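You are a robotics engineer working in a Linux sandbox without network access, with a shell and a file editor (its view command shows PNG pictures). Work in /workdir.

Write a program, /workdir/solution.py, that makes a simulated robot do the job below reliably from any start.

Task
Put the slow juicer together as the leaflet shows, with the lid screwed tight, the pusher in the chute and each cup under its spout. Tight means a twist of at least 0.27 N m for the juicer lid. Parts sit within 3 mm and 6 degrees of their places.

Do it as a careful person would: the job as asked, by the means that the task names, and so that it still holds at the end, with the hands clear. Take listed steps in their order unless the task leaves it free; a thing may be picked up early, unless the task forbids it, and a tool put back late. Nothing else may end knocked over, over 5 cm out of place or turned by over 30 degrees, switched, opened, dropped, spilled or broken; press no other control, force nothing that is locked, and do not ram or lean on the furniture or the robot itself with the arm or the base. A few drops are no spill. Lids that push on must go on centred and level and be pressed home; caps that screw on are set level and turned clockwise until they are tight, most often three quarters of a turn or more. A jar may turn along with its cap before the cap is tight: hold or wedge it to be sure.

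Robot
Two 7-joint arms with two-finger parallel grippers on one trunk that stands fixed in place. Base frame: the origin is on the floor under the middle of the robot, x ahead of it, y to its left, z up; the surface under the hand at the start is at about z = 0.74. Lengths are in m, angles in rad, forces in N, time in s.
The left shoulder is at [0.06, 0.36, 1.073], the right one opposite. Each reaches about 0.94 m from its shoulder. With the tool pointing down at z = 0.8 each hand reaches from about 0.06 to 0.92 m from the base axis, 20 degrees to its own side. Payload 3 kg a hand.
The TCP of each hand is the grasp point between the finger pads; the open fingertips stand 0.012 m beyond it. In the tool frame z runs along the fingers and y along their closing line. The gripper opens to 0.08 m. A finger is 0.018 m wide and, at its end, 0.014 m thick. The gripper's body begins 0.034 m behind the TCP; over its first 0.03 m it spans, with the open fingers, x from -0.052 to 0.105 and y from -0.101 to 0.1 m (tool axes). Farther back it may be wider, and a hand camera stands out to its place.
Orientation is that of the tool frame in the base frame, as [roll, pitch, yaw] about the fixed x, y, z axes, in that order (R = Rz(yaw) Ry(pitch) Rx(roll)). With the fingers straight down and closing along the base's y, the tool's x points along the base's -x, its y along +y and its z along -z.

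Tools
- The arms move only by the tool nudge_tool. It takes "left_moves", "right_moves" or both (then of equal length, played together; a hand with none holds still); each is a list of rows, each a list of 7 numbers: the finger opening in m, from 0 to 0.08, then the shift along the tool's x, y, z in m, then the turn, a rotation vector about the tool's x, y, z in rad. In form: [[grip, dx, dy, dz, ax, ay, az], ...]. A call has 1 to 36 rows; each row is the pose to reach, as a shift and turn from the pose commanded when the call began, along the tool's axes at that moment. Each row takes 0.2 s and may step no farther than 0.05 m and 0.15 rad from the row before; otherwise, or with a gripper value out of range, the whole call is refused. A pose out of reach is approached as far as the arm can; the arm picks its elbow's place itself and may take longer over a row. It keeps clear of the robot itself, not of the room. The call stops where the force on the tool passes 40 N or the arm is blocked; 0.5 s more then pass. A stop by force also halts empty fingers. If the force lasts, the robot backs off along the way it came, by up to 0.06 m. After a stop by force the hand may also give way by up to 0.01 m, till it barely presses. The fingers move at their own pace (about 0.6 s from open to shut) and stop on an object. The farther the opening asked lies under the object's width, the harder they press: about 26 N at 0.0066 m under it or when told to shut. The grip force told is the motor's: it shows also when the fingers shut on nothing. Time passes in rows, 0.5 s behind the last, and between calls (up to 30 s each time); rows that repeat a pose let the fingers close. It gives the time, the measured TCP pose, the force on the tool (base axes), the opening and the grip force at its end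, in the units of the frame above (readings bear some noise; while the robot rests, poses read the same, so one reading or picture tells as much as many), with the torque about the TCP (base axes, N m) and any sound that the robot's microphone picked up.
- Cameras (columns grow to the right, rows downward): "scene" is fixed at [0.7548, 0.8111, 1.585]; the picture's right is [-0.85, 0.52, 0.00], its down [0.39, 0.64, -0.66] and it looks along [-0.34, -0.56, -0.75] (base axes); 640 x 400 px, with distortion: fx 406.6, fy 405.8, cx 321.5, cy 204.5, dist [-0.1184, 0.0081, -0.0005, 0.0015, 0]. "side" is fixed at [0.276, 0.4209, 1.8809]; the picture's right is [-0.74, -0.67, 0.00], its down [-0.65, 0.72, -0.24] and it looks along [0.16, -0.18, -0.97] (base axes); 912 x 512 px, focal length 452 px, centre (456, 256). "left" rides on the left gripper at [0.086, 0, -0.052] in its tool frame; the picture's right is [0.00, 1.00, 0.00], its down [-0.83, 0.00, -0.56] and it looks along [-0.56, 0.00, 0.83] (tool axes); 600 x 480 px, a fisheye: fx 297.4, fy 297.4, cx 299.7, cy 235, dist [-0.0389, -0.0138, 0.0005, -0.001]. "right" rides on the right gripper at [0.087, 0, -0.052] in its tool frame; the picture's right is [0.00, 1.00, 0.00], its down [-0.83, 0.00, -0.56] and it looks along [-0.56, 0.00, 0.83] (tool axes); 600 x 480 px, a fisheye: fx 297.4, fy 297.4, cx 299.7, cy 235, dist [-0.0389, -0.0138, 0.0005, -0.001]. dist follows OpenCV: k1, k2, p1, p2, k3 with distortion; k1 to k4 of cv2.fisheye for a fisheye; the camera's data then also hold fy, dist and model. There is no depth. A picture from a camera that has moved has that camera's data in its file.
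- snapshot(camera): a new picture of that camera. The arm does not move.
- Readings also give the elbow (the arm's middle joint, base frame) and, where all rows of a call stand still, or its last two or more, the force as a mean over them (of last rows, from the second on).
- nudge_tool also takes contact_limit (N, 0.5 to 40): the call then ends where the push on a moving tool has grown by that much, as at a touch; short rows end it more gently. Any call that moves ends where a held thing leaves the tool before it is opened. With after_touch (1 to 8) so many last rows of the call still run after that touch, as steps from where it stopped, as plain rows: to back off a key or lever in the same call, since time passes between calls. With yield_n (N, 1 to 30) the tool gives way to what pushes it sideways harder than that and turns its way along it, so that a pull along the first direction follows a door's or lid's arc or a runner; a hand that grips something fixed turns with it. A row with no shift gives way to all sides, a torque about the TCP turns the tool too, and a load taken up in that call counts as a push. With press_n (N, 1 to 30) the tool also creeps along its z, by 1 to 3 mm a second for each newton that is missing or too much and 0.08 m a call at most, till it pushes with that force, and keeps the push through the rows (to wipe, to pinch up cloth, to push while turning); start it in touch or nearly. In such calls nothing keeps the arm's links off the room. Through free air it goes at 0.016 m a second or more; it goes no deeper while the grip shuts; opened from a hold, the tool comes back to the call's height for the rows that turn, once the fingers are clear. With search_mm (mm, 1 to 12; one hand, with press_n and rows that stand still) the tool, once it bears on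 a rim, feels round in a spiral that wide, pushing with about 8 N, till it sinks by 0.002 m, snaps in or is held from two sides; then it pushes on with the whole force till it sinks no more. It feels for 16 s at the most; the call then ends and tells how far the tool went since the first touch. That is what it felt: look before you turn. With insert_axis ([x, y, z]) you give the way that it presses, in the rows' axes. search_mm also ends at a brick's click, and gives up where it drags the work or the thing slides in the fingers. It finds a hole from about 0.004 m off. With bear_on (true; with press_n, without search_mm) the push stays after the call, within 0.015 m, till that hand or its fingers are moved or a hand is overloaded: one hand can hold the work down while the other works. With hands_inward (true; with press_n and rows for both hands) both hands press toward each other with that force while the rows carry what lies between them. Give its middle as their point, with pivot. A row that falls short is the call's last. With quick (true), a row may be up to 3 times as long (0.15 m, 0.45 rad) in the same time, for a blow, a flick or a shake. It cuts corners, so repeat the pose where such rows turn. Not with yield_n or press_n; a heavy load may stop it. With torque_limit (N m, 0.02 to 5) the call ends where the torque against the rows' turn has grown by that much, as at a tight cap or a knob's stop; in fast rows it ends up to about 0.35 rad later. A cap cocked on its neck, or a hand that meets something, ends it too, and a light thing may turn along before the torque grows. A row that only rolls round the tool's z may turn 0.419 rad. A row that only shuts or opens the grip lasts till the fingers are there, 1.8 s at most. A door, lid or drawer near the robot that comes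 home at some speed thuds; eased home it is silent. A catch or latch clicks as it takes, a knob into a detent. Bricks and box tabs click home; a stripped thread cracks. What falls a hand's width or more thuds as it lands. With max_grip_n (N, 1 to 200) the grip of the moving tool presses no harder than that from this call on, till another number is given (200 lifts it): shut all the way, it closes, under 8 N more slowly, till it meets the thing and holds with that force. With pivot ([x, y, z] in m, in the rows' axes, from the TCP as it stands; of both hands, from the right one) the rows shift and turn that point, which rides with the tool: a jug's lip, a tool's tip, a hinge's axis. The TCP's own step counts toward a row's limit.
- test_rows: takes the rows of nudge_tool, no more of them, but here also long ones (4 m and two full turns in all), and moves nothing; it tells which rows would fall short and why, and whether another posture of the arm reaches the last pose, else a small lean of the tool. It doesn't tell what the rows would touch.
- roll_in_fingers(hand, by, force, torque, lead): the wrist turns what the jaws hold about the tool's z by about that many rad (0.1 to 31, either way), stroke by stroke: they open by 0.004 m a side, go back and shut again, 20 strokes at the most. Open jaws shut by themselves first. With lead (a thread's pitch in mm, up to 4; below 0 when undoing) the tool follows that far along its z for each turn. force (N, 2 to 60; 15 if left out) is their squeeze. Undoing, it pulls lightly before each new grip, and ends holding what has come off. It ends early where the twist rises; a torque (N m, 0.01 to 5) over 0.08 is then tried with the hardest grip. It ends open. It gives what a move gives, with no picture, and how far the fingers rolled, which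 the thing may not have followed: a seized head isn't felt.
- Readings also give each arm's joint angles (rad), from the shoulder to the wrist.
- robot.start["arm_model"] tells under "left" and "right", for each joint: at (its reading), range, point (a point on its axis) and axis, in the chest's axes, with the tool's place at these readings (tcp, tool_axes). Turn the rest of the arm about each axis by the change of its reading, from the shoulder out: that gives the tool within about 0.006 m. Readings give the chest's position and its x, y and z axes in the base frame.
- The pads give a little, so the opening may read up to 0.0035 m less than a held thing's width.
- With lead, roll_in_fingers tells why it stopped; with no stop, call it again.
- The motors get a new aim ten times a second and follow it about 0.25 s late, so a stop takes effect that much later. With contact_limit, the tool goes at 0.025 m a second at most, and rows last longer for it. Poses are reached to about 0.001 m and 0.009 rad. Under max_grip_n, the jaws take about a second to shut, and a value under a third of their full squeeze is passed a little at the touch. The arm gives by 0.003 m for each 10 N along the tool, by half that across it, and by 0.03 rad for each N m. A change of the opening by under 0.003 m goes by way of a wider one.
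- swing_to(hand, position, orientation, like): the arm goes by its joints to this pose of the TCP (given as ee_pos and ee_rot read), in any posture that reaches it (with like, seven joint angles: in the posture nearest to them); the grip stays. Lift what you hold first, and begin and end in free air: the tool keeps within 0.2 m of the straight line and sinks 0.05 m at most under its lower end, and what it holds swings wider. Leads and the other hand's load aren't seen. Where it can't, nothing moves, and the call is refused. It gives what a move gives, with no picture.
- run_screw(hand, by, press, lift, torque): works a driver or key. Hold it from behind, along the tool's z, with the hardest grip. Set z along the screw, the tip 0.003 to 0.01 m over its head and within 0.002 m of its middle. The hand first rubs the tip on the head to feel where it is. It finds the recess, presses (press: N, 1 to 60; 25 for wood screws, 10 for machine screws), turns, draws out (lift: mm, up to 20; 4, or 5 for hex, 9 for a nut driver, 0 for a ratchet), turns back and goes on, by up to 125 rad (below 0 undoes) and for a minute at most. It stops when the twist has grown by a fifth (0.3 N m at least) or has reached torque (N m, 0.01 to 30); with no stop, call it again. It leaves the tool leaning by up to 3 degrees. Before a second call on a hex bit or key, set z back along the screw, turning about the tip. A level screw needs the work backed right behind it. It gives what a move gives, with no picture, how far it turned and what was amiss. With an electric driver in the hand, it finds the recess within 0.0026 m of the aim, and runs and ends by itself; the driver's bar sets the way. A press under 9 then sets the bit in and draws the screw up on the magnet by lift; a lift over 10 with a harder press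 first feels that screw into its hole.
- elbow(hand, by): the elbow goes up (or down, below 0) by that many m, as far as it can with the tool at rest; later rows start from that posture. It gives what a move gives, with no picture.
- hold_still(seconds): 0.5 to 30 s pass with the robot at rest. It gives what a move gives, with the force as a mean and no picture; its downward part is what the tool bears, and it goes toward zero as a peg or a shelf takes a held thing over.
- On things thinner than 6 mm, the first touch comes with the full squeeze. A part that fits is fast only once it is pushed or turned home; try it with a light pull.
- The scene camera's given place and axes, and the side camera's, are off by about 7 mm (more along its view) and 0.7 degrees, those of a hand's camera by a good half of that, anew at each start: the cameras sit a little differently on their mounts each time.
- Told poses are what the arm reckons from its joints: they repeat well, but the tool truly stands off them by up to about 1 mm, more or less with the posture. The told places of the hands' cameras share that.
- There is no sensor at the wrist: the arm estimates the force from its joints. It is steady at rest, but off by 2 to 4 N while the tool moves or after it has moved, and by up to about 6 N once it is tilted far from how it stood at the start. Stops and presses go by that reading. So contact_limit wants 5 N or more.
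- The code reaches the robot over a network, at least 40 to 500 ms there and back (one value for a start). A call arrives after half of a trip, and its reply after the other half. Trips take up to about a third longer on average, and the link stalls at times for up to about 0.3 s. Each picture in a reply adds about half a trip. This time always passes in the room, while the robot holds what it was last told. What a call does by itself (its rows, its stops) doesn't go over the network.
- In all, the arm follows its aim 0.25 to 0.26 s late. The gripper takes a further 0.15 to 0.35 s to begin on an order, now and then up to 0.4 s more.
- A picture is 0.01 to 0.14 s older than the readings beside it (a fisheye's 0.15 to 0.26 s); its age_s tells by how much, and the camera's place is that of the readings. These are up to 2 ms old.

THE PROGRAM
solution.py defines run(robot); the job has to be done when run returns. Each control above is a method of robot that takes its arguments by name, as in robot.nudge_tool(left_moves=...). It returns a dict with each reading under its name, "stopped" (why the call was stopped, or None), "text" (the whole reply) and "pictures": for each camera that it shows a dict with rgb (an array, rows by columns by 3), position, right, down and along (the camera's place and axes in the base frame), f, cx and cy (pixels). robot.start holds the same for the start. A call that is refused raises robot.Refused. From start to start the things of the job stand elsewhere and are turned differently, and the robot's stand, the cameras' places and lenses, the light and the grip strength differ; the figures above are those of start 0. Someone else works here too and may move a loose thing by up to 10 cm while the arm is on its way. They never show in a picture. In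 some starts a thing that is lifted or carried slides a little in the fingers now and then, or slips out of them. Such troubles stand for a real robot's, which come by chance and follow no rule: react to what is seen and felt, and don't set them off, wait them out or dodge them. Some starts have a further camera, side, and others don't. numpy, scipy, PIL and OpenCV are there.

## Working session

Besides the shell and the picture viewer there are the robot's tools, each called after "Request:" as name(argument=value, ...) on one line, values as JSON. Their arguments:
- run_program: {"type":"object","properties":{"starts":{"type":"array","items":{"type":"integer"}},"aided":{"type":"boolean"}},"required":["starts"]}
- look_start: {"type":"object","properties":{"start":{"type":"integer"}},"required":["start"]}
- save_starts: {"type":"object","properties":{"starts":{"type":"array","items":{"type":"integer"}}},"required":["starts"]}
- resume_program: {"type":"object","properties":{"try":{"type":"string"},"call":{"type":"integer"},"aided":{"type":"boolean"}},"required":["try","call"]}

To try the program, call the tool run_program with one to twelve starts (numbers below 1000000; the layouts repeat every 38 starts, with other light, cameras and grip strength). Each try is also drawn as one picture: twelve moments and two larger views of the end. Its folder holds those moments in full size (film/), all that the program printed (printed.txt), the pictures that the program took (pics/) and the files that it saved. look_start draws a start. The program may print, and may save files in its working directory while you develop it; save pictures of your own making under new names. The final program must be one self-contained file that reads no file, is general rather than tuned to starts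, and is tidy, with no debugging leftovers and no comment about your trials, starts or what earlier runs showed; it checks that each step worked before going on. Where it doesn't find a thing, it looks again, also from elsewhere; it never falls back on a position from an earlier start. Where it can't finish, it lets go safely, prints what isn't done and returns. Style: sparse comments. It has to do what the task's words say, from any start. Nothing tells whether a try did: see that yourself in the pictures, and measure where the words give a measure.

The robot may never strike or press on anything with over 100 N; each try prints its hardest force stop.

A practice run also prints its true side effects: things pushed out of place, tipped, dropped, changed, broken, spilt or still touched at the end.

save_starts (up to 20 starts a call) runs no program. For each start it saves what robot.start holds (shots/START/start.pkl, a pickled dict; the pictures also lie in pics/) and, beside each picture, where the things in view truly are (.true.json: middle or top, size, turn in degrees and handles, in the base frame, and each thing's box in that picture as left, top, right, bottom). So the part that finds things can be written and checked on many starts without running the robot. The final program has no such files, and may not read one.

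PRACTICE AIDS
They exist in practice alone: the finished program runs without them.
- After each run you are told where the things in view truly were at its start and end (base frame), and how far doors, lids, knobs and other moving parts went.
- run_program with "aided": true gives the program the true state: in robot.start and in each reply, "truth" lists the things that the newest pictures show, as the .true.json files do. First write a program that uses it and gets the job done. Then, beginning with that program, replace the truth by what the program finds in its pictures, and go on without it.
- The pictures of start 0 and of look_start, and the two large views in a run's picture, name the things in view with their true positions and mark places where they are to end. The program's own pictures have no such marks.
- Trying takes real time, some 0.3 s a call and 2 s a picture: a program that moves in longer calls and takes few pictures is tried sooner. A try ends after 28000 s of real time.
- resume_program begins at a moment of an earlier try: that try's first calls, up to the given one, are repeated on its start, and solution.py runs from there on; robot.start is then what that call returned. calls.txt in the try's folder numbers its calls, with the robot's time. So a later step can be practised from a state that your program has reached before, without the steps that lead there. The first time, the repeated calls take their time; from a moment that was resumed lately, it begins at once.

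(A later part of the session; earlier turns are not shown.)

```bash
cd /workdir && cat src/d*.py
```

```text
# ---------------------------------------------------------------- parts

class Part:
    """Lengths in mm. The paint (tone, spread) shows at the spot (r, z), the flank's after a fall.

    Rims (r, z) guide the search. The seat is (mate, y and z in the base's frame, z at which the part meets the others).
    A grip is (radius of the pinched wall or 0, TCP height, width, opening). A fallen part, tilted as when lying, also
    has holds and handles (x, z, roll of the closing line, width). Set down at one of its slants, a part falls upright.
    """

    def __init__(self, name, profiles, paint, spot, seat=('', 0, 0, 0), grip=(), rims=(), lugs=(), order=0, holds=(),
                 handles=(), slants=(), inner_rings=(), flank=None, lying=1.56, drop=0, sink=0, turns=False, **drawing):
        self.name, self.paint, self.flank, self.order, self.turns = name, paint, flank or paint, order, turns
        self.handles, self.slants, self.lying = handles, slants, lying
        self.round, self.shape = Shape(profiles, **drawing), Shape(profiles, lugs, **drawing)
        self.detail = Shape(profiles, rings=inner_rings, **drawing) if inner_rings else self.shape
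        self.lugs = Shape(boxes=lugs, clear=True) if lugs else None
        around = np.arange(8) * np.pi / 4
        self.spots = np.c_[spot[0] * np.cos(around), spot[0] * np.sin(around), np.full(8, spot[1])] * MM
        self.rims, self.grip, self.holds = (np.array(lengths) * MM for lengths in (rims, grip, holds))
        self.mate, self.rise, self.drop, self.sink = seat[0], (seat[3] - seat[2]) * MM, drop * MM, sink * MM
        self.seat = frame([0, seat[1] * MM, seat[2] * MM], turn([0, 0, -np.pi / 2]))
        self.is_cup = seat[1] != 0
        self.lead = np.array([0, 0.035 * np.sign(seat[1]), 0.018]) if self.is_cup else UP * (self.rise + 0.03)
        self.pose, self.fell = None, False

    def centre(self, pose=None):
        return apply(self.pose if pose is None else pose, self.shape.middle)

    def grips(self, lean, yaws, lies):
        """Extra cost, tool pose in the part's frame, opening and width of each grip at this lean from its axis."""
        even_depth = UP * (0.012 * (max(np.cos(lean), 0) - 1) + 0.009 * abs(np.sin(lean)))
        for R in (pointing(yaw, lean) for yaw in yaws):
            offers = [(0, even_depth, self.grip)] if abs(lean) < (1.1 if self.grip[0] else 2.0) else []
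            offers += [(2, -0.005 * R[:, 2], hold) for hold in self.holds if lies and (abs(lean) > 2 or not hold[0])]
            for cost, shift, (wall, height, width, opening) in offers:
                for side in (-1, 1) if wall else (0,):
                    yield cost, frame(UP * height + shift + R[:, 1] * wall * side, R), opening, width
        for x, z, roll, width in self.handles if lies else ():
            for yaw in (0, np.pi):
                grip, opening = frame([x * MM, 0, z * MM], turn([roll, 0, 0]) @ pointing(yaw, lean)), (width + 20) * MM
                if self.round.distance(apply(grip, finger_points(opening))).min() > 0.003:
                    yield 2, grip, opening, width * MM


CLEAR = [(-0.3, -0.13, -0.2), (0.4, 0.12, 0.14)]
GREY = [(-0.5, -0.15, -0.25), (0.7, 0.12, 0.14)]
DARK = [(-1.5, -0.13, -0.22), (0.5, 0.14, 0.16)]
STEEL = [(0.0, -0.18, -0.29), (0.45, 0.1, 0.12)]
BLACK = [(-1.3, -0.14, -0.25), (0.4, 0.1, 0.12)]
SLATE = [(-0.9, -0.15, -0.26), (0.3, 0.1, 0.12)]
ORANGE = [(-0.4, 0.37, 0.42), (0.4, 0.12, 0.16)]
AMBER = [(-0.63, 0.23, 0.25), (0.35, 0.1, 0.14)]
RED = [(-0.52, 0.48, -0.27), (0.6, 0.2, 0.13)]
SURE = 0.42
Level = namedtuple('Level', 'grid taken')
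Offer = namedtuple('Offer', 'score pose views level')
BOARD_SHAPE = Shape(boxes=[(-150, 150, -130, 130, 0, 11)], pitch=8)
FLOOR_SHAPE = Shape(boxes=[(-600, -252, -900, 900, -10, 200)], pitch=200)
LEAFLET_SHAPE = Shape(boxes=[(0, 330, -215, 215, -120, 3)], pitch=50)


def make_base():
    body = [(0, 6), (60, 6), (54.9, 105.4), (54.9, 113.6), (50.9, 113.6), (50.9, 105.4), (6.4, 105.4), (6.4, 134.4),
            (4.3, 137), (0, 137)]
    base = Part('base', [body], RED, (30, 90))
    base.round = base.shape = Shape([body], [(-63.5, 63.5, -127.6, 127.6, 0, 6)], [(93, 28.8, 7), (-93, 28.8, 7)])
    return base


def make_parts():
    """The loose parts, in the leaflet's order."""
    cup = [(0, 0), (27, 0), (27.9, 78)]
    cup_holds = [(0, 40, 55, 76), (0, 13, 55, 76)]
    posts = [(42, 44.5, -4.7, 4.7, 8, 52), (-44.5, -42, -4.7, 4.7, 8, 52)]
    hoops = [[(41.7, z0), (45.8, z0), (45.8, z1), (41.7, z1)] for z0, z1 in ((0, 8), (52, 62))]
    return [
        Part('juice cup', [cup + [(0, 78)]], CLEAR, (10, 60), ('base', 93, 8, 10), (0, 70, 55, 80),
             rims=[(27, 0), (27, 78)], holds=cup_holds, inner_rings=[(0, 24.7, 78), (0, 24, 4)], clear=True),
        Part('pulp cup', [cup + [(24.7, 78), (24, 4), (0, 4)]], DARK, (8, 70), ('base', -93, 8, 10), (0, 70, 55, 80),
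             rims=[(26.5, 78)], holds=cup_holds, flank=STEEL),
        Part('bowl', [[(0, 0), (49.7, 0), (49.7, 52), (0, 52)]], CLEAR, (28, 15), ('base', 0, 105.4, 137),
             (48.5, 48, 3, 30), rims=[(49, 1), (49, 52)], order=1, slants=(0.45, 0.85), rings=[(0, 7.6, 3.4)], clear=True,
             lugs=[(49, 83.8, -14.1, 14.1, 1, 15.8), (-83.8, -49, -9.9, 9.9, 0, 14.7)],
             handles=[(69, 8, 0, 28), (-69, 8, 0, 20), (69, 8, np.pi / 2, 15), (-69, 8, np.pi / 2, 15)]),
        Part('seal', [[(8.5, 0), (15, 0), (16, 1), (16, 9), (15, 10), (8.5, 10), (7.5, 9), (7.5, 1)]], ORANGE, (11.5, 9),
             ('base', 0, 109.4, 137), (0, 14, 31, 50), slants=(0.45, 0.85), drop=5, pitch=1.5),
        Part('cage', hoops, GREY, (44, 61), ('bowl', 0, 109.4, 158), (43.8, 64, 4, 30), rims=[(44, 6), (44, 61)],
             lugs=posts + [p[2:4] + p[:2] + p[4:] for p in posts], order=4, holds=[(43.8, 3, 4, 30)], slants=(0.45,)),
        Part('sieve', [[(0, 0), (28.8, 0), (40.2, 61.7), (40.3, 76), (36.8, 76), (25, 3), (0, 3)]], DARK, (15, 68),
             ('cage', 0, 109.4, 172), (38.6, 77, 3.5, 30), rims=[(38.5, 76)], holds=[(0, 10, 62, 80)],
             flank=STEEL, lying=1.42),
        Part('auger', [[(0, 0), (21.1, 0), (27.8, 56.4), (23.9, 62.6), (8.8, 63.6), (8.8, 84), (0, 84)]], AMBER, (10, 35),
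             ('base', 0, 119.4, 186), (0, 79, 17.5, 44), holds=[(0, 42, 53, 72), (0, 13, 46, 68)],
             lying=1.45, turns=True, pitch=2),
        Part('lid', [[(0, 0), (54.8, 0), (51.1, 43), (22.6, 61), (22.6, 106), (0, 106)]], CLEAR, (35, 35),
             ('bowl', 0, 151.4, 172), (0, 94, 45, 80), rims=[(54, 2), (51, 43), (22, 106)], rings=[(0, 19.2, 57.4)],
             holds=[(0, 82, 45, 72), (52.8, 5, 4, 30)], slants=(0.45,), lying=2.0, sink=4.4, turns=True, clear=True),
        Part('pusher', [[(0, 0), (17.3, 0), (18.2, 42.2), (23.8, 42.2), (23.8, 45.8), (11.1, 47.3), (11.3, 68), (0, 68)]],
             BLACK, (8, 30), ('lid', 0, 211.2, 254), (0, 63, 23, 50), holds=[(0, 26, 36, 54), (0, 10, 35, 54)],
             flank=SLATE, lying=1.43, pitch=2),
    ]


def likeness(tones, paint):
    return np.exp(-0.5 * (((tones - paint[0]) / paint[1]) ** 2).sum(-1))


def table_grid(centre, half, step=0.0025):
    x, y = (np.arange(c - h, c + h, step) for c, h in zip(centre, half))
    return np.stack(np.meshgrid(x, y, [TABLE], indexing='ij'), -1)[:, :, 0]


def mean_over(views, grid, measure):
    """Averages a map over the views that see each place; near views count more."""
    total, count = 0.0, 0.2
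    for view in views:
        tones, seen = view.sample(view.tone, grid)
        weight = seen * np.minimum(0.16 / ((grid - view.place) ** 2).sum(-1), 1.5) ** 1.5
        total, count = total + weight * measure(tones), count + weight
    return total / count


def rim_map(views, grid, radius):
    """How well a level circle of this radius, centred on each place of the grid, lies on edges."""
    def directions(tones):
        gx, gy = (cv2.Sobel(tones * np.float32([1, 2, 2]), -1, *d) / 8 for d in ((1, 0), (0, 1)))
        return ((gx + 1j * gy) ** 2).sum(-1) / ((gx ** 2 + gy ** 2).sum(-1) + 0.03 ** 2)

    field, step = mean_over(views, grid, directions), grid[0, 1, 1] - grid[0, 0, 1]
    span = np.arange(-int(radius / step) - 3, int(radius / step) + 4) * step
    place = span + 1j * span[:, None]
    kernel = np.exp(-0.5 * ((abs(place) - radius) / 0.0025) ** 2 + 2j * np.angle(place))
    kernel /= abs(kernel).sum()
    return sum(cv2.filter2D(f(field), -1, f(kernel), borderType=cv2.BORDER_CONSTANT) for f in (np.real, np.imag))


def covered(places, things, height):
    """Which places of the table these things take up at that height."""
    taken = np.zeros(places.shape[:-1], bool)
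    for shape, pose in ((thing.shape, thing.pose) for thing in things):
        taken |= shape.distance(apply(inverse(pose), places * [1, 1, 0] + UP * (TABLE + height))) < 0.012
        taken |= np.linalg.norm((places - apply(pose, shape.middle))[..., :2], axis=-1) < shape.radius
    return taken


def likely_places(part, views, grid, taken, fallen=False):
    free = ~covered(grid, taken, 0.03 if fallen else 0.01)
    if len(part.rims) and not fallen:
        heat = np.max([sum(rim_map(views, grid + UP * (z + lift), r) for r, z in part.rims) for lift in (0, BOARD)], 0)
    else:
        height = min(part.shape.radius, part.shape.height) if fallen else part.spots[0, 2]
        paint = part.flank if fallen else part.paint
        heat = mean_over(views, grid + UP * (height + 0.003), lambda tones: likeness(tones, paint)) * free
        size = part.shape.radius / 0.005
        heat = cv2.GaussianBlur(heat, (0, 0), size) - 0.7 * cv2.GaussianBlur(heat, (0, 0), 2.5 * size)
    heat, places = heat * free, []
    while len(places) < 5 + 2 * fallen and heat.max() > max([0.02] + [0.3 * h for h, _ in places]):
        place = grid[np.unravel_index(heat.argmax(), heat.shape)]
        places.append((heat.max(), place))
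        heat[np.linalg.norm(grid - place, axis=-1) < 0.04 + 0.01 * fallen] = 0
    return [place for _, place in places]


def nearest_views(views, point, count=4):
    return sorted((v for v in views if v.sees(point)), key=lambda v: np.linalg.norm(v.place - point))[:count]


def merit(part, pose, views):
    points = apply(pose, part.spots)
    tones = np.vstack([v.pick(v.tone, v.project(points[v.shows(points, part.shape)])) for v in views] + [[9.0] * 3])
    paint = np.maximum(likeness(tones, part.paint), likeness(tones, part.flank) * (tilt_of(pose) > 0.5)).mean()
    shown = max([view.share_shown(part.round, pose) for view in views], default=0.0)
    return support(part.round, pose, views) * min(1.0, 0.4 + 2 * paint) * min(1.0, shown / 0.45)


def attitudes(part, place, tilt, count):
    for a in np.arange(count) * 2 * np.pi / count:
        pose = frame(place, turn([tilt * np.cos(a), tilt * np.sin(a), 0])) @ frame(-part.shape.middle)
        yield raised(pose, place[2] + 0.002 - apply(pose, part.round.creases[:, :3])[:, 2].min())


def slid(part, poses, views):
    """The best few of these poses, each shifted to where its edges run along those of the pictures."""
    shifts, found = np.array(list(product(*[np.arange(-12, 13) * 0.003] * 2, (0, BOARD - 0.004)))), []
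    for pose in poses:
        scores = np.zeros(len(shifts))
        for view in views:
            points, tangents, weights = view.edges(part.shape, pose)
            some = slice(None, None, 1 + len(points) // 70)
            points, ahead = apply(pose, points[some]), apply(pose, points[some] + 1e-4 * tangents[some])
            heading = np.angle((view.project(ahead) - view.project(points)) @ [1, 1j])
            grain = view.pick(view.grain, view.project(points + shifts[:, None]))
            scores -= (grain * np.exp(-2j * heading)).real @ weights[some] / (weights[some].sum() + 3)
        found.append((scores.max(), shifted(pose, shifts[scores.argmax()])))
    return [pose for _, pose in sorted(found, key=lambda offer: -offer[0])[:5]]


def best_fit(part, starts, views):
    poses = [fit(part.round, pose, views, (7, 6, 5, 4, 3, 2)) for pose in starts]
    pose = fit(part.round, max(poses, key=lambda pose: merit(part, pose, views)), views, (3, 2, 1.5, 1, 1))
    return merit(part, pose, views), pose


def shaken(part, score, pose, views):
    """Tries poses round a doubtful fit for a better one."""
    for step in np.random.default_rng(0).normal(size=(24, 6)) * np.repeat([0.004, 0.2], 3):
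        start = nudged(pose @ frame(part.shape.middle), step) @ frame(-part.shape.middle)
        trial = fit(part.round, start, views, (6, 5, 4, 3, 2, 1))
        score, pose = max((score, pose), (merit(part, trial, views), trial), key=lambda offer: offer[0])
    return score, pose


def settled(part, pose, views):
    """Refines a pose; a part that leans less than a board's edge would make it lean is stood flat."""
    pose = fit(part.shape, pose, views, (3, 2, 1.5, 1, 1))
    foot = TABLE + BOARD * (pose[2, 3] > TABLE + BOARD / 2)
    if tilt_of(pose) > 0.3 * BOARD / part.shape.radius or abs(pose[2, 3] - foot) > 0.004:
        return pose
    pose = frame([*part.centre(pose)[:2], foot], turn([0, 0, yaw_of(pose)]))
    return fit(part.shape, pose, views, (2, 1.5, 1, 1), (0.01, 0.01, 0.0003, 1e-4, 1e-4, 0.1))


def with_yaw(part, pose, views):
    turned = [pose @ spin(a) for a in np.arange(0, 2 * np.pi / part.order, 0.04)] if part.order else [pose]
    return max(turned, key=lambda pose: support(part.lugs, pose, views)) if part.order else pose


def which_way_up(part, pose, views):
    """The pose, or the same end over end where the finer edges confirm that better."""
    flipped = pose @ frame(2 * part.shape.middle, turn([np.pi, 0, 0]))
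    poses = [settled(part, with_yaw(part, either, views), views) for either in (pose, flipped)]
    bias = 1.0 if part.name == 'seal' else 0.01
    return max(poses, key=lambda pose: support(part.detail, pose, views) + bias * pose[2, 2])


def guesses(part, views, grid, taken):
    """Sets of poses to start from: standing, leaning on a board's edge, fallen."""
    for place in likely_places(part, views, grid, taken):
        yield [*attitudes(part, place, 0.0, 1)]
        yield [*attitudes(part, place, np.arcsin(min(0.55, 0.009 / part.shape.radius)), 6)]
    for place in likely_places(part, views, grid, taken, fallen=True):
        for tilt, count in ((0.0, 1), (part.lying, 24), (np.pi, 1)) + ((0.7, 16),) * part.fell:
            yield slid(part, attitudes(part, place, tilt, count), nearest_views(views, place + UP * 0.03))


def plausible(part, pose, level):
    foot = apply(pose, part.shape.creases[:, :3])[:, 2].min() - level.grid[0, 0, 2]
    return -0.012 < foot < 0.035 and not covered(part.centre(pose), level.taken, 0.03)


def offers(part, views, levels):
    """Fits of the part, the likely ones first; after a fall the best of them are then shaken."""
    made = []
    for level in levels:
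        for starts in guesses(part, views, *level):
            near = nearest_views(views, part.centre(starts[0]))
            made.append(Offer(*best_fit(part, starts, near), near, level))
            yield made[-1]
    for offer in sorted(made, key=lambda offer: -offer.score)[:10] if part.fell else ():
        yield Offer(*shaken(part, offer.score, offer.pose, offer.views), offer.views, offer.level)


def search(part, views, levels):
    """The part's pose on one of these levels (a grid and the things that stand on it), or None."""
    best = Offer(SURE, None, [], None)
    for offer in offers(part, views, levels):
        if offer.score > best.score and plausible(part, offer.pose, offer.level):
            best = offer
        if best.score > 0.6:
            break
    return None if best.pose is None else settled(part, with_yaw(part, best.pose, best.views), best.views)


def find_sheet(views, centre, inside, outside, shade):
    """Places a large flat thing near the centre: the shade is high at the inside points and low at the outside ones."""
    points, shades = np.vstack([inside, outside]), [np.float32(shade(view.tone)) for view in views]
    best = frame(centre)
    for reach, steps, twist in ((0.12, 13, 0.4), (0.02, 9, 0.06)):
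        shifts = np.linspace(-reach, reach, steps)
        poses = [nudged(best, np.array([x, y, 0, 0, 0, a])) for x in shifts for y in shifts for a in shifts * twist / reach]
        spots = np.array([apply(pose, points) for pose in poses])
        values, seen = np.array([view.sample(image, spots) for view, image in zip(views, shades)]).swapaxes(0, 1)
        means = (values * seen).sum(0) / (seen.sum(0) + 0.1)
        scores = means[:, :len(inside)].mean(1) - means[:, len(inside):].mean(1)
        best = poses[scores.argmax()]
    return best if scores.max() > 0.25 else None


def border(x, y):
    t = np.linspace(-1, 1, 9)[:, None]
    return np.vstack([t * [x, 0, 0] + [0, s * y, 0] for s in (-1, 1)] + [t * [0, y, 0] + [s * x, 0, 0] for s in (-1, 1)])


def find_board(views, centre):
    inside, outside = (np.vstack([border(0.15 + d, 0.13 + d) for d in ds]) for ds in ((-0.006, -0.02), (0.006, 0.02)))
    pose = find_sheet(views, centre, inside + UP * BOARD, outside, lambda tone: np.clip(-2 * tone[..., 0], 0, 1))
    return None if pose is None else fit(BOARD_SHAPE, pose, views, freedom=(0.01, 0.01, 1e-4, 1e-4, 1e-4, 0.05))


def find_leaflet(views, centre):
    slope = frame(R=turn([0, -0.94, 0]))
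    inside, outside = (apply(slope, np.vstack([border(0.1 + d, 0.21 + d)[:27] for d in ds]) + [0.1, 0, 0])
                       for ds in ((-0.006, -0.02), (0.008, 0.02)))
    outside[:, 2] = np.maximum(outside[:, 2], 0)
    pose = find_sheet(views, centre, inside, outside, lambda tone: np.clip(-3 * (tone[..., 1] + tone[..., 2]), 0, 1))
    return None if pose is None else pose @ slope
```

```bash
cd /workdir && cat src/e*.py src/f*.py
```

```text
# ---------------------------------------------------------------- arms

class Trouble(Exception):
    """A step did not go as planned."""


def box_skin(box, pitch=16):
    lines = [np.linspace(a, b, int((b - a) / pitch) + 2) for a, b in np.reshape(box, (3, 2))]
    points = np.stack(np.meshgrid(*lines), -1).reshape(-1, 3)
    return points[((points == box[::2]) | (points == box[1::2])).any(1)] * MM


SHARES = np.linspace(0, 1, 21)
SHOULDER = np.array([1.0, 1.0, 1.0, 0, 0, 0, 0])
JOINT_MARGINS = [0.2, 0.2, 0.2, 0.155, 0.2, 0.2, 0.18]
HAND = np.vstack([box_skin(box) for box in ((-19, 19, -104, 104, -50, -34), (-30, 30, -104, 104, -100, -50),
                                            (-52, -30, -16, 16, -80, -46), (30, 110, -15, 15, -80, -50))])


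def finger_points(opening):
    return np.vstack([box_corners(box) for box in finger_boxes(opening)])


def gap_between(A, B):
    return np.linalg.norm(A[:3, 3] - B[:3, 3]), np.linalg.norm(turn_of(A[:3, :3].T @ B[:3, :3]))


def paced(poses, step=0.04):
    """Rows along a chain of poses, with a soft start and end."""
    lengths = [max(np.linalg.norm((B - A)[:3, 3] / step), gap_between(A, B)[1] / 0.125) for A, B in zip(poses, poses[1:])]
    marks = np.r_[0, np.cumsum(lengths)]
    if marks[-1] < 0.005:
        return []
    k = np.arange(1, int(np.ceil(marks[-1] + 1.6)) + 1)
    gone = np.cumsum(np.minimum(1, np.minimum(k, k[::-1]) / 2.5))
    places = np.interp(gone / gone[-1] * marks[-1], marks, np.arange(len(poses)))
    return [between(poses[i], poses[i + 1], t - i) for t, i in zip(places, np.minimum(places.astype(int), len(poses) - 2))]


class Arm:
    def __init__(self, robot, side):
        self.robot, self.side, self.sign = robot, side, 1 if side == 'left' else -1
        start, model = robot.start, robot.start['arm_model'][side]
        self.chest = frame(start['chest position'], np.array(start['chest axes']).T)
        self.zero, self.limits, self.points, self.axes = (np.array(model[k]) for k in ('at', 'range', 'point', 'axis'))
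        self.tip = frame(model['tcp'], np.array(model['tool_axes']).T)
        self.shoulder = apply(self.chest, self.points[0])
        self.mount, self.grip, self.parked, self.solved = np.eye(4), 0.08, False, {}
        self.load = self.held = None
        self.squint, self.barred = 0.0, []
        self.read(start)
        self.camera = inverse(self.pose) @ told_pose(start['pictures'][side])

    def read(self, reply):
        value = lambda name: np.array(reply[f'{self.side}_{name}'])
        self.pose = frame(value('ee_pos'), Rotation.from_euler('xyz', value('ee_rot')).as_matrix())
        self.width, self.torque, self.joints = float(value('gripper_width')), value('ft_torque'), value('joint angles')
        return reply

    def chain(self, joints):
        T, points, axes = self.chest, [], []
        for point, axis, angle in zip(self.points, self.axes, joints - self.zero):
            points.append(apply(T, point))
            axes.append(T[:3, :3] @ axis)
            R = turn(unit(axis) * angle)
            T = T @ frame(point - R @ point, R)
        return T @ self.tip, np.array(points), np.array(axes)

    def solve(self, pose, joints, wanted, pull):
        """Joint angles for the pose, each drawn toward the wanted one by its pull, and whether they meet the pose."""
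        for _ in range(16):
            T, points, axes = self.chain(joints)
            error = np.r_[pose[:3, 3] - T[:3, 3], turn_of(pose[:3, :3] @ T[:3, :3].T)]
            J = np.vstack([np.cross(axes, T[:3, 3] - points).T, axes.T])
            step = np.linalg.solve(J.T @ J + np.diag(pull + 3e-6), J.T @ error + pull * (wanted - joints))
            if np.abs(error).max() < 5e-4 and np.abs(step).max() < 0.03:
                return joints, True
            joints = joints + step / max(1, np.abs(step).max() / 0.5)
        return joints, False

    def posture(self, pose):
        """Joint angles for the pose with the elbow up, whatever their limits; None where it is out of reach."""
        key = np.round(pose[:3], 4).tobytes()
        if key not in self.solved:
            wrist = along(pose, -0.2)[:3, 3] - self.shoulder
            heading = np.arctan2(wrist[1], wrist[0])
            roll = yaw_of(pose @ frame(R=DOWN)) - heading
            guess = np.array([-self.sign * heading, 0.3, 0, 2.0, 0, 0.8, self.sign * roll])
            joints, met = self.solve(pose, guess, 0.0, np.array([0, 0, 1, 0, 0.6, 0, 0]) * 1e-5)
            joints[6] = self.limits[6].mean() + wrap(joints[6] - self.limits[6].mean())
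            self.solved[key] = joints if met else None
        return self.solved[key]

    def reaches(self, pose):
        gaps = (gap_between(pose, bar) for bar in self.barred)
        if pose[2, 2] > 0.15 or any(distance < 0.12 and angle < 0.35 for distance, angle in gaps):
            return False
        joints = self.posture(pose)
        if joints is None or joints[3] <= 0.75 or abs(joints[4]) >= 1.7:
            return False
        return (np.minimum(joints - self.limits[:, 0], self.limits[:, 1] - joints) > JOINT_MARGINS).all()

    def clockwise_room(self, joints):
        return joints[6] - self.limits[6, 0] if self.sign > 0 else self.limits[6, 1] - joints[6]

    def bulk(self, pose):
        """Centres and radii of balls round the hand's body, the wrist and the forearm."""
        points = self.chain(self.posture(pose))[1]
        links = [along(pose, -0.14)[:3, 3], along(pose, -0.23)[:3, 3], *np.linspace(points[4], points[3], 5)]
        return np.vstack([apply(pose, HAND), links]), np.r_[np.full(len(HAND), 0.004), np.full(len(links), 0.068)]

    def tips(self):
        """Points of the fingers and of what they hold, in the tool frame."""
        if self.load is None:
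            return finger_points(self.grip)
        points = self.load.shape.creases[::4, :3]
        points = np.vstack([points, points[::2] * [0.45, 0.45, 1], points[::2] * [1, 1, 0.5]])
        return np.vstack([finger_points(self.width), apply(self.held, points)])

    def over(self, pose, height):
        """The pose lifted till nothing hangs below the height, shifted where the elbow would stretch or fold too far."""
        lowest = apply(pose, np.vstack([HAND, self.tips()]))[:, 2].min()
        lifted = raised(pose, max(0.0, TABLE + height - lowest))
        inward = unit((self.shoulder - lifted[:3, 3]) * [1, 1, 0])
        for distance in sorted(np.arange(-0.08, 0.15, 0.01), key=abs):
            joints = self.posture(frame(lifted[:3, 3] + inward * distance, pose[:3, :3]))
            if joints is not None and 0.72 < joints[3] < 2.93:
                return frame(lifted[:3, 3] + inward * distance, pose[:3, :3])
        return None

    def sweep(self, A, B):
        """Poses at even height from A to B along which the joints turn steadily."""
        first, last = self.posture(A), self.posture(B)
        poses = [self.chain(first + t * (last - first))[0] for t in SHARES]
        heights = np.linspace(A[2, 3], B[2, 3], len(poses))
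        return [A] + [raised(pose, height - pose[2, 3]) for height, pose in zip(heights, poses)][1:-1] + [B]

    def unwinding(self, pose, joints):
        """Postures from the present one to these joint angles, with the hand kept near the pose."""
        stages = np.linspace(self.joints, joints, 2 + int(np.abs(joints - self.joints)[:3].max() / 0.7))
        return np.array([self.joints, *(self.solve(pose, stage, stage, SHOULDER)[0] for stage in stages[1:-1]), joints])

    def straighten(self, pose, clear):
        """The elbow wanders sideways from move to move; this brings it back up where the hand stays clear meanwhile."""
        joints = self.posture(pose)
        if joints is None or np.abs(self.joints - joints).max() < 0.28:
            return
        stages = self.unwinding(pose, joints)
        passed = [self.chain(stage)[0] for stage in [*stages[1:-1], *(stages[1:] + stages[:-1]) / 2]]
        if all(np.dot(gap_between(there, pose), [1, 0.1]) < 0.02 or clear(there) for there in passed):
            with suppress(self.robot.Refused):
                for stage in stages[1:-1]:
                    self.swing(self.chain(stage)[0], stage)
                return self.swing(pose, joints)
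        with suppress(self.robot.Refused):
            self.read(self.robot.elbow(hand=self.side, by=0.1))

    def swing(self, pose, joints):
        place, angles = pose[:3, 3].tolist(), Rotation.from_matrix(pose[:3, :3]).as_euler('xyz').tolist()
        self.read(self.robot.swing_to(hand=self.side, position=place, orientation=angles, like=joints.tolist()))

    def send(self, poses, **feel):
        """One call with as many of the poses as fit in it; gives their number and why the call stopped."""
        rows = []
        for pose in poses[:36]:
            step = inverse(self.pose) @ pose
            rows.append([self.grip, *step[:3, 3].tolist(), *turn_of(step[:3, :3]).tolist()])
            if np.linalg.norm(rows[-1][4:]) > 2.9:
                break
        try:
            return len(rows), self.read(self.robot.nudge_tool(**{self.side + '_moves': rows}, **feel))['stopped']
        except self.robot.Refused as refusal:
            raise Trouble(f'a move was refused: {refusal}')

    def play(self, poses, **feel):
        """Runs through the poses, one a row. A call that feels returns why it stopped; for others a stop is trouble."""
        self.parked, trail = False, [self.pose] + poses
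        while poses:
            count, stopped = self.send(poses, **feel)
            if self.load is not None and self.width < 0.0012:
                raise Trouble(f'the {self.load.name} slipped out of the fingers')
            if stopped and feel:
                return stopped
            distance, angle = gap_between(self.pose, poses[count - 1])
            if stopped or not feel and (distance > 0.008 or angle > 0.07):
                self.barred += [self.pose, poses[-1]]
                last = np.argmin([np.dot(gap_between(self.pose, pose), [3, 1]) for pose in trail])
                self.send(paced([self.pose] + trail[:max(last, 1)][::-1][:4]) + [trail[max(last - 4, 0)]])
                raise Trouble(f'the {self.side} arm was held up: {stopped or "out of reach"}')
            poses = poses[count:]
        return None

    def move(self, goal, step=0.04, **feel):
        return self.play(paced([self.pose, goal], step), **feel)

    def run_along(self, way, clear):
        """A load goes gently. An empty hand is drawn in leg by leg, since the elbow swings outward meanwhile."""
        joints, step = self.posture(way[-1]), 0.04 if self.load is None else np.array([0.025, 0.025, 0.04])
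        drawn_in = joints is not None and joints[1] < 0.1 and abs(joints[0] - self.joints[0]) > 0.4
        in_legs = self.load is None and (drawn_in or abs(self.joints[2]) > 0.8)
        for leg in (way[:2], way[1:11], way[10:]) if in_legs else (way,):
            self.play(paced([self.pose, leg[0]]) + paced(leg, step))
            self.straighten(leg[-1], clear)

    def fingers(self, opening):
        self.grip = float(min(opening, 0.08))
        self.play([self.pose] * 2)

    def look(self, screens):
        picture = self.robot.snapshot(camera=self.side)['pictures'][self.side]
        self.pose = told_pose(picture) @ inverse(self.camera)
        return View(picture, self.pose, self.width, self.mount, screens)


# ---------------------------------------------------------------- planning

Thing = namedtuple('Thing', 'shape pose')
Pick = namedtuple('Pick', 'cost arm grip opening width')
Plan = namedtuple('Plan', 'cost pick goal seats')
AREA = (0.33, 0.66)
WALL = 0.675
HEADROOM = 1.38
BERTH = 0.022
SIGHT = np.array([-0.562, 0, 0.827])
CAMERA = np.array([0.0865, 0, -0.052])
QUARTERS = np.arange(20) * np.pi / 10


def cheapest_route(cells, places, rates, first, last):
    """Steps between neighbouring cells, each at its length times their rates."""
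    lengths = np.linalg.norm(places[:, None, :2] - places[:, :2], axis=2) + 0.002
    costs = (np.abs(cells[:, None] - cells).max(2) == 1) * lengths * (rates[:, None] + rates)
    onward, route = dijkstra(costs, indices=last, return_predecessors=True)[1], [first]
    while route[-1] != last:
        route.append(onward[route[-1]])
    return np.array(route)


def rounded(cells):
    for _ in range(2):
        cells = np.vstack([cells[0], (cells[:-2] + 2 * cells[1:-1] + cells[2:]) / 4, cells[-1]])
    return cells


def stepped(way, start, goal):
    """The way with its heights evened out: it rises steeply, in good time, and does not dip between things."""
    heights = np.array([pose[2, 3] for pose in way])
    heights[[0, -1]] = np.maximum(heights[[0, -1]], [start[2, 3], goal[2, 3]])
    heights = maximum_filter1d(grey_closing(heights, 5, mode='nearest'), 3)
    return [raised(pose, height - pose[2, 3]) for pose, height in zip(way, heights)]


class Bench:
    """What stands where, and which grips and ways that leaves."""

    def __init__(self, arms):
        self.arms, self.base, self.parts = arms, make_base(), make_parts()
        self.boards, self.leaflets, self.seated, self.keep_free, self.tried = [], [], [], [], []

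    def known(self, but=None):
        return [part for part in [self.base] + self.parts if part.pose is not None and part is not but]

    def table_level(self, centre, half, but=None):
        floor = Thing(FLOOR_SHAPE, frame(self.base.pose[:3, 3]))
        return Level(table_grid(centre, half), self.known(but) + self.leaflets + [floor])

    def other(self, arm):
        return self.arms[arm.sign > 0]

    def rest_pose(self, arm):
        y = 0.38 * arm.sign if self.base.pose is None else self.base.pose[1, 3] + 0.48 * arm.sign
        return frame([0.33, y, 1.28], DOWN)

    def gaps(self, points, radii, things):
        return [(thing.shape.distance(apply(inverse(thing.pose), points)) - radii).min() for thing in things
                if np.linalg.norm(points - thing.pose[:3, 3], axis=1).min() < 0.35]

    def room_gaps(self, points, radii):
        gaps = [(points[:, 2] - radii).min() - TABLE]
        if self.base.pose is not None:
            x, y, _ = (points - self.base.pose[:3, 3]).T
            gaps += [WALL - (np.abs(y) + radii).max(), (np.maximum(0.2 - x, HEADROOM - points[:, 2]) - radii).min()]
        return gaps + self.gaps(points, radii, self.boards + self.leaflets)

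    def robot_gaps(self, resting, points, radii):
        """Gaps to the trunk and to the resting arm's upper link and hand."""
        rest = self.rest_pose(resting)
        joints = resting.chain(resting.posture(rest))[1]
        balls = [(along(rest, -0.12)[:3, 3], 0.15)] + [(centre, 0.115) for centre in np.linspace(joints[1], joints[3], 3)]
        gaps = [np.linalg.norm(points - centre, axis=1) - size for centre, size in balls]
        return [(np.array(gaps + [np.hypot(*points[:, :2].T) - 0.1]) - radii).min()]

    def risk(self, arm, pose, tips, part=None, nested=False):
        """Grows as the hand nears other things; infinite where it touches one or the arm does not reach."""
        if not arm.reaches(pose):
            return np.inf
        (body, radii), tips = arm.bulk(pose), apply(pose, tips)
        others = self.known(part)
        gaps = self.room_gaps(body, radii) + self.gaps(body, radii, others) + self.room_gaps(tips, 0.0)
        gaps += self.robot_gaps(self.other(arm), body, radii)
        gaps += self.gaps(tips, 0.002, [other for other in others if not (nested and other in self.seated)])
        return np.inf if min(gaps) < 0 else np.exp(-np.array(gaps) / 0.01).sum()

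    def is_clear(self, arm, pose):
        points = apply(pose, np.vstack([HAND, arm.tips()]))
        return min(self.room_gaps(points, 0.0) + self.gaps(points, 0.0, self.known(arm.load))) > 0.015

    def off_walls(self, pose, points):
        y = apply(pose, points)[:, 1] - (0.0 if self.base.pose is None else self.base.pose[1, 3])
        return shifted(pose, [0, max(0, 0.015 - WALL - y.min()) - max(0, y.max() - WALL + 0.015), 0])

    def high_way(self, arm, goal):
        """A way across the table that passes over everything."""
        ways, points, things = [], np.vstack([HAND, arm.tips()]), self.known(arm.load) + self.leaflets
        for height in np.arange(0.14, 0.34, 0.02):
            start, end = arm.over(arm.pose, height), arm.over(goal, height)
            if start is not None and end is not None:
                way = [self.off_walls(pose, points) for pose in arm.sweep(start, end)]
                gaps = [gap for pose in way for gap in self.gaps(apply(pose, points), 0.0, things)]
                ways.append((min(gaps + [0.1]), way))
                if ways[-1][0] > BERTH:
                    break
        if not ways:
            raise Trouble('no way was found for the hand')
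        return max(ways, key=lambda way: way[0])[1]

    def lowest_clear(self, arm, pose, points, berth):
        """The pose at the least height from which upward these points of the hand and its load are clear."""
        points = apply(pose, points)
        lifts = TABLE + BOARD + 0.018 - points[:, 2].min() + np.arange(0, 0.32, 0.012)
        blocked = np.zeros(len(lifts), bool)
        for thing in self.known(arm.load) + self.leaflets:
            reach = 0.33 if thing in self.leaflets else thing.shape.radius + 0.04 + berth
            near = points[np.linalg.norm((points - thing.pose[:3, 3])[:, :2], axis=1) < reach]
            if len(near):
                lifted = apply(inverse(thing.pose), near + UP * lifts[:, None, None])
                blocked |= (thing.shape.distance(lifted) < berth).any(1)
        return raised(pose, lifts[0] + 0.012 * max(np.flatnonzero(blocked) + 1, default=0))

    def low_way(self, arm, goal):
        """A way that keeps the load near the table and off its edge, round things rather than over them; else None."""
        if arm.posture(arm.pose) is None or arm.posture(goal) is None or len(self.known()) <= len(self.parts):
            return None
        direct, points = arm.sweep(arm.pose, goal), np.vstack([HAND, arm.tips()])
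        aside = 0.025 * unit(np.cross(UP, goal[:3, 3] - arm.pose[:3, 3]))

        def clear_pose(cell, berth):
            k = min(int(cell[0]), len(direct) - 2)
            return self.lowest_clear(arm, shifted(between(*direct[k:k + 2], cell[0] - k), aside * cell[1]), points, berth)

        cells = np.array(list(product(range(len(direct)), range(-8, 9))))
        places = np.array([apply(clear_pose(cell, BERTH + 0.008) @ arm.held, arm.load.shape.middle) for cell in cells])
        x, _, z = (places - self.base.pose[:3, 3]).T
        rates = (z - z.min() + 0.05) * (1 + 10 * np.maximum(x, 0) + 25 * np.maximum(-0.13 - x, 0))
        for _ in range(8):
            route = cheapest_route(cells, places, rates, 8, len(cells) - 9)
            way = stepped([clear_pose(cell, BERTH) for cell in rounded(cells[route])], arm.pose, goal)
            bad = [self.risk(arm, pose, np.zeros((1, 3)), arm.load) == np.inf for pose in way]
            if not any(bad[1:-1]):
                return way
            rates[route[bad]] *= 20
        return None

    def viewpoint(self, arm, point, distance, yaw, pitch, unlike):
        """A tool pose for a picture of the point: as near the wanted one as there is room for, unlike these views."""
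        def sameness(R):
            return sum(max(0, 0.55 - np.linalg.norm(R @ SIGHT - view.pose[:3, 2])) for view in unlike)

        tips = finger_points(0.08)
        offers = [(abs(turned) + 2 * abs(tipped) + 8 * back, pointing(yaw + turned, pitch + tipped), distance + back)
                  for turned in (0, 0.4, -0.4, 0.8, -0.8, 1.4, -1.4) for tipped in (0, 0.25, -0.25, 0.5, -0.5, -0.75)
                  for back in (0, 0.04, 0.08, 0.14)]
        for _, R, away in sorted(offers, key=lambda offer: offer[0] + 5 * sameness(offer[1])):
            pose = frame(point - R @ (SIGHT * away + CAMERA), R)
            if apply(pose, tips)[:, 2].min() > TABLE + 0.135 and self.risk(arm, pose, tips) < 0.15:
                return pose
        return None

    def visit_cost(self, arm, pose, opening, part, nested=False):
        """The cost of bringing the hand down to the pose and taking it away again."""
        cost, tips = 0.0, finger_points(opening)
        for stop in (pose, along(pose, -0.05), raised(pose, 0.04)):
            cost += self.risk(arm, stop, tips, part, nested)
            if cost == np.inf:
                return cost
        joints = arm.posture(pose)
        return cost + 0.03 * (joints[6] - arm.limits[6].mean()) ** 2 + 2 * max(0, 1.1 - joints[3]) + 0.3 * abs(joints[4])

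    def grips(self, part, pose):
        """Cost, tool pose in the part's frame, opening and width of the grips that come from above, cheapest first."""
        lies, offers = tilt_of(pose) > 1.1, []
        for lean in np.arange(-26, 27) * 0.12 if lies else np.arange(-6, 7) * 0.18:
            for extra, grip, opening, width in part.grips(lean, QUARTERS + skyward(pose) * (tilt_of(pose) > 0.3), lies):
                _, slant, down = pose[2, :3] @ grip[:3, :3]
                if down < -0.4 and abs(slant) < 0.75:
                    cost = abs(abs(lean) - 0.85) + 3 * abs(slant) if lies else 6 * abs(lean)
                    offers.append((extra + cost, grip, opening, width))
        return sorted(offers, key=lambda offer: offer[0])

    def picks(self, part, pose):
        found, bound = [], np.inf
        for cost, grip, opening, width in self.grips(part, pose):
            if cost > bound:
                break
            for arm in self.arms:
                beyond, tool = arm.sign * (self.base.pose[1, 3] - pose[1, 3]), pose @ grip
                if beyond < 0.4 and part.shape.distance(apply(grip, HAND)).min() > 0.006:
                    total = cost + 2 * max(beyond, -0.1) + 15 * max(beyond - 0.2, 0)
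                    total += self.visit_cost(arm, tool, opening, part, nested=pose[2, 3] > TABLE + 0.08)
                    for distance, angle in (gap_between(tool, old) for by, old in self.tried if by is arm):
                        total += 3 * (distance < 0.03 and angle < 0.6)
                    found.append(Pick(total, arm, grip, opening, width))
                    bound = min(bound, total + 2)
        return sorted((pick for pick in found if pick.cost < np.inf), key=lambda pick: pick.cost)

    def seat_of(self, part):
        return self.base.pose @ part.seat

    def near_seat(self, part, within=0.05):
        return np.linalg.norm(part.centre()[:2] - self.seat_of(part)[:2, 3]) < within

    def seat_cost(self, part, pick, tool):
        if part.turns and tilt_of(tool) < np.pi - 0.13:
            return np.inf
        cost = self.visit_cost(pick.arm, raised(tool, part.drop), pick.width + 0.007, part, nested=True)
        cost += self.risk(pick.arm, shifted(tool, part.lead), np.zeros((1, 3)), part)
        eye = apply(inverse(self.base.pose) @ tool, CAMERA)
        cost += 3 * self.base.shape.hides(part.centre(part.seat)[None], eye)[0]
        if part.name == 'lid' and cost < np.inf:
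            cost += 0.5 * max(0, 5.3 - pick.arm.clockwise_room(pick.arm.posture(tool)))
        return cost

    def cheapest(self, part, picks, goals, seats):
        best, costs = Plan(np.inf, None, None, seats), {}
        for pick in picks:
            for goal in goals if pick.cost < best.cost else ():
                tool = goal @ pick.grip
                key = pick.arm.side, (np.round(tool, 3) + 0.0).tobytes()
                if key not in costs:
                    costs[key] = (self.seat_cost(part, pick, tool) if seats else
                                  self.visit_cost(pick.arm, tool, pick.opening, part))
                if pick.cost + costs[key] < best.cost:
                    best = Plan(pick.cost + costs[key], pick, goal, seats)
        return best if best.pick else None

    def free_spots(self, part, room):
        """Level places to put a part down for a fresh grip, the roomiest and nearest first."""
        home = self.base.pose[:3, 3] - [0.1, 0, 0]
        spots = table_grid(home[:2] + [0.06, 0], (0.13, 0.42), 0.02).reshape(-1, 3)
        for board in self.boards:
            outside = (np.abs(apply(inverse(board.pose), spots))[:, :2] - [0.15, 0.13]).max(1)
            spots = (spots + UP * BOARD * (outside < 0)[:, None])[np.abs(outside) > room + 0.012]
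        gaps = np.min([other.shape.distance(apply(inverse(other.pose), spots + UP * z))
                       for other in self.known(part) + self.leaflets for z in (0.003, 0.05)], 0) - room
        for place in self.keep_free:
            gaps = np.minimum(gaps, np.linalg.norm(spots - place, axis=1) - 0.25)
        detours = np.linalg.norm(spots - home, axis=1) + 0.5 * np.linalg.norm(spots - part.centre(), axis=1)
        chosen = []
        for k in np.argsort(detours - 5 * np.minimum(gaps, 0.09)):
            if gaps[k] > 0.025 and all(np.linalg.norm(spots[k] - other) > 0.07 for other in chosen):
                chosen.append(spots[k])
        return chosen[:8]

    def stopovers(self, part, pose):
        """Sets of poses on the table: upright, slanting, and for a fallen part also lying."""
        def slanted(spot, tilt, headings, upper_sides):
            goals = []
            for heading, side in product(headings, upper_sides):
                attitude = spin(heading) @ frame(R=turn([0, tilt, 0])) @ spin(np.pi - side)
                there = frame(spot) @ attitude @ frame(-part.shape.middle)
                there = raised(there, spot[2] - apply(there, points)[:, 2].min())
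                if min(self.gaps(apply(there, points), 0.0, self.known(part) + self.leaflets), default=1) > 0.012:
                    goals.append(there)
            return goals

        points, spots = part.shape.creases[:, :3], self.free_spots(part, part.shape.radius)
        lying, inverted = tilt_of(pose), tilt_of(pose) > 2.4
        for tilt, spot in product((0,) + part.slants, spots):
            yield slanted(spot, tilt, QUARTERS, (0, np.pi) if inverted and part.handles else [skyward(pose)])
        for spot in self.free_spots(part, max(part.shape.radius, part.shape.height / 2)) if lying > 1.1 else ():
            for heading in np.pi + np.array([0, 0.8, -0.8, 1.6, -1.6]):
                yield slanted(spot, 1.45 if inverted else lying, [heading], QUARTERS if inverted else [skyward(pose)])

    def plan(self, part, pose, picks=None, stops=2, seats=True):
        """The next move for a part: onto its seat, or else to a place from which the seat can be reached."""
        picks = self.picks(part, pose) if picks is None else picks
        if not picks:
            return None
        if seats and tilt_of(pose) < 1.1:
            yaws = np.arange(part.order) * 2 * np.pi / part.order if part.order else QUARTERS
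            plan = self.cheapest(part, picks, [self.seat_of(part) @ spin(yaw) for yaw in yaws], True)
            if plan:
                return plan
        for goals in filter(None, self.stopovers(part, pose)) if stops else ():
            lies = tilt_of(goals[0]) > 1.1
            plan = self.cheapest(part, picks[:30], goals, False) if stops > lies else None
            if plan and (0.1 < tilt_of(plan.goal) < 1.1 or self.plan(part, plan.goal, stops=int(lies))):
                return plan
        return None
```

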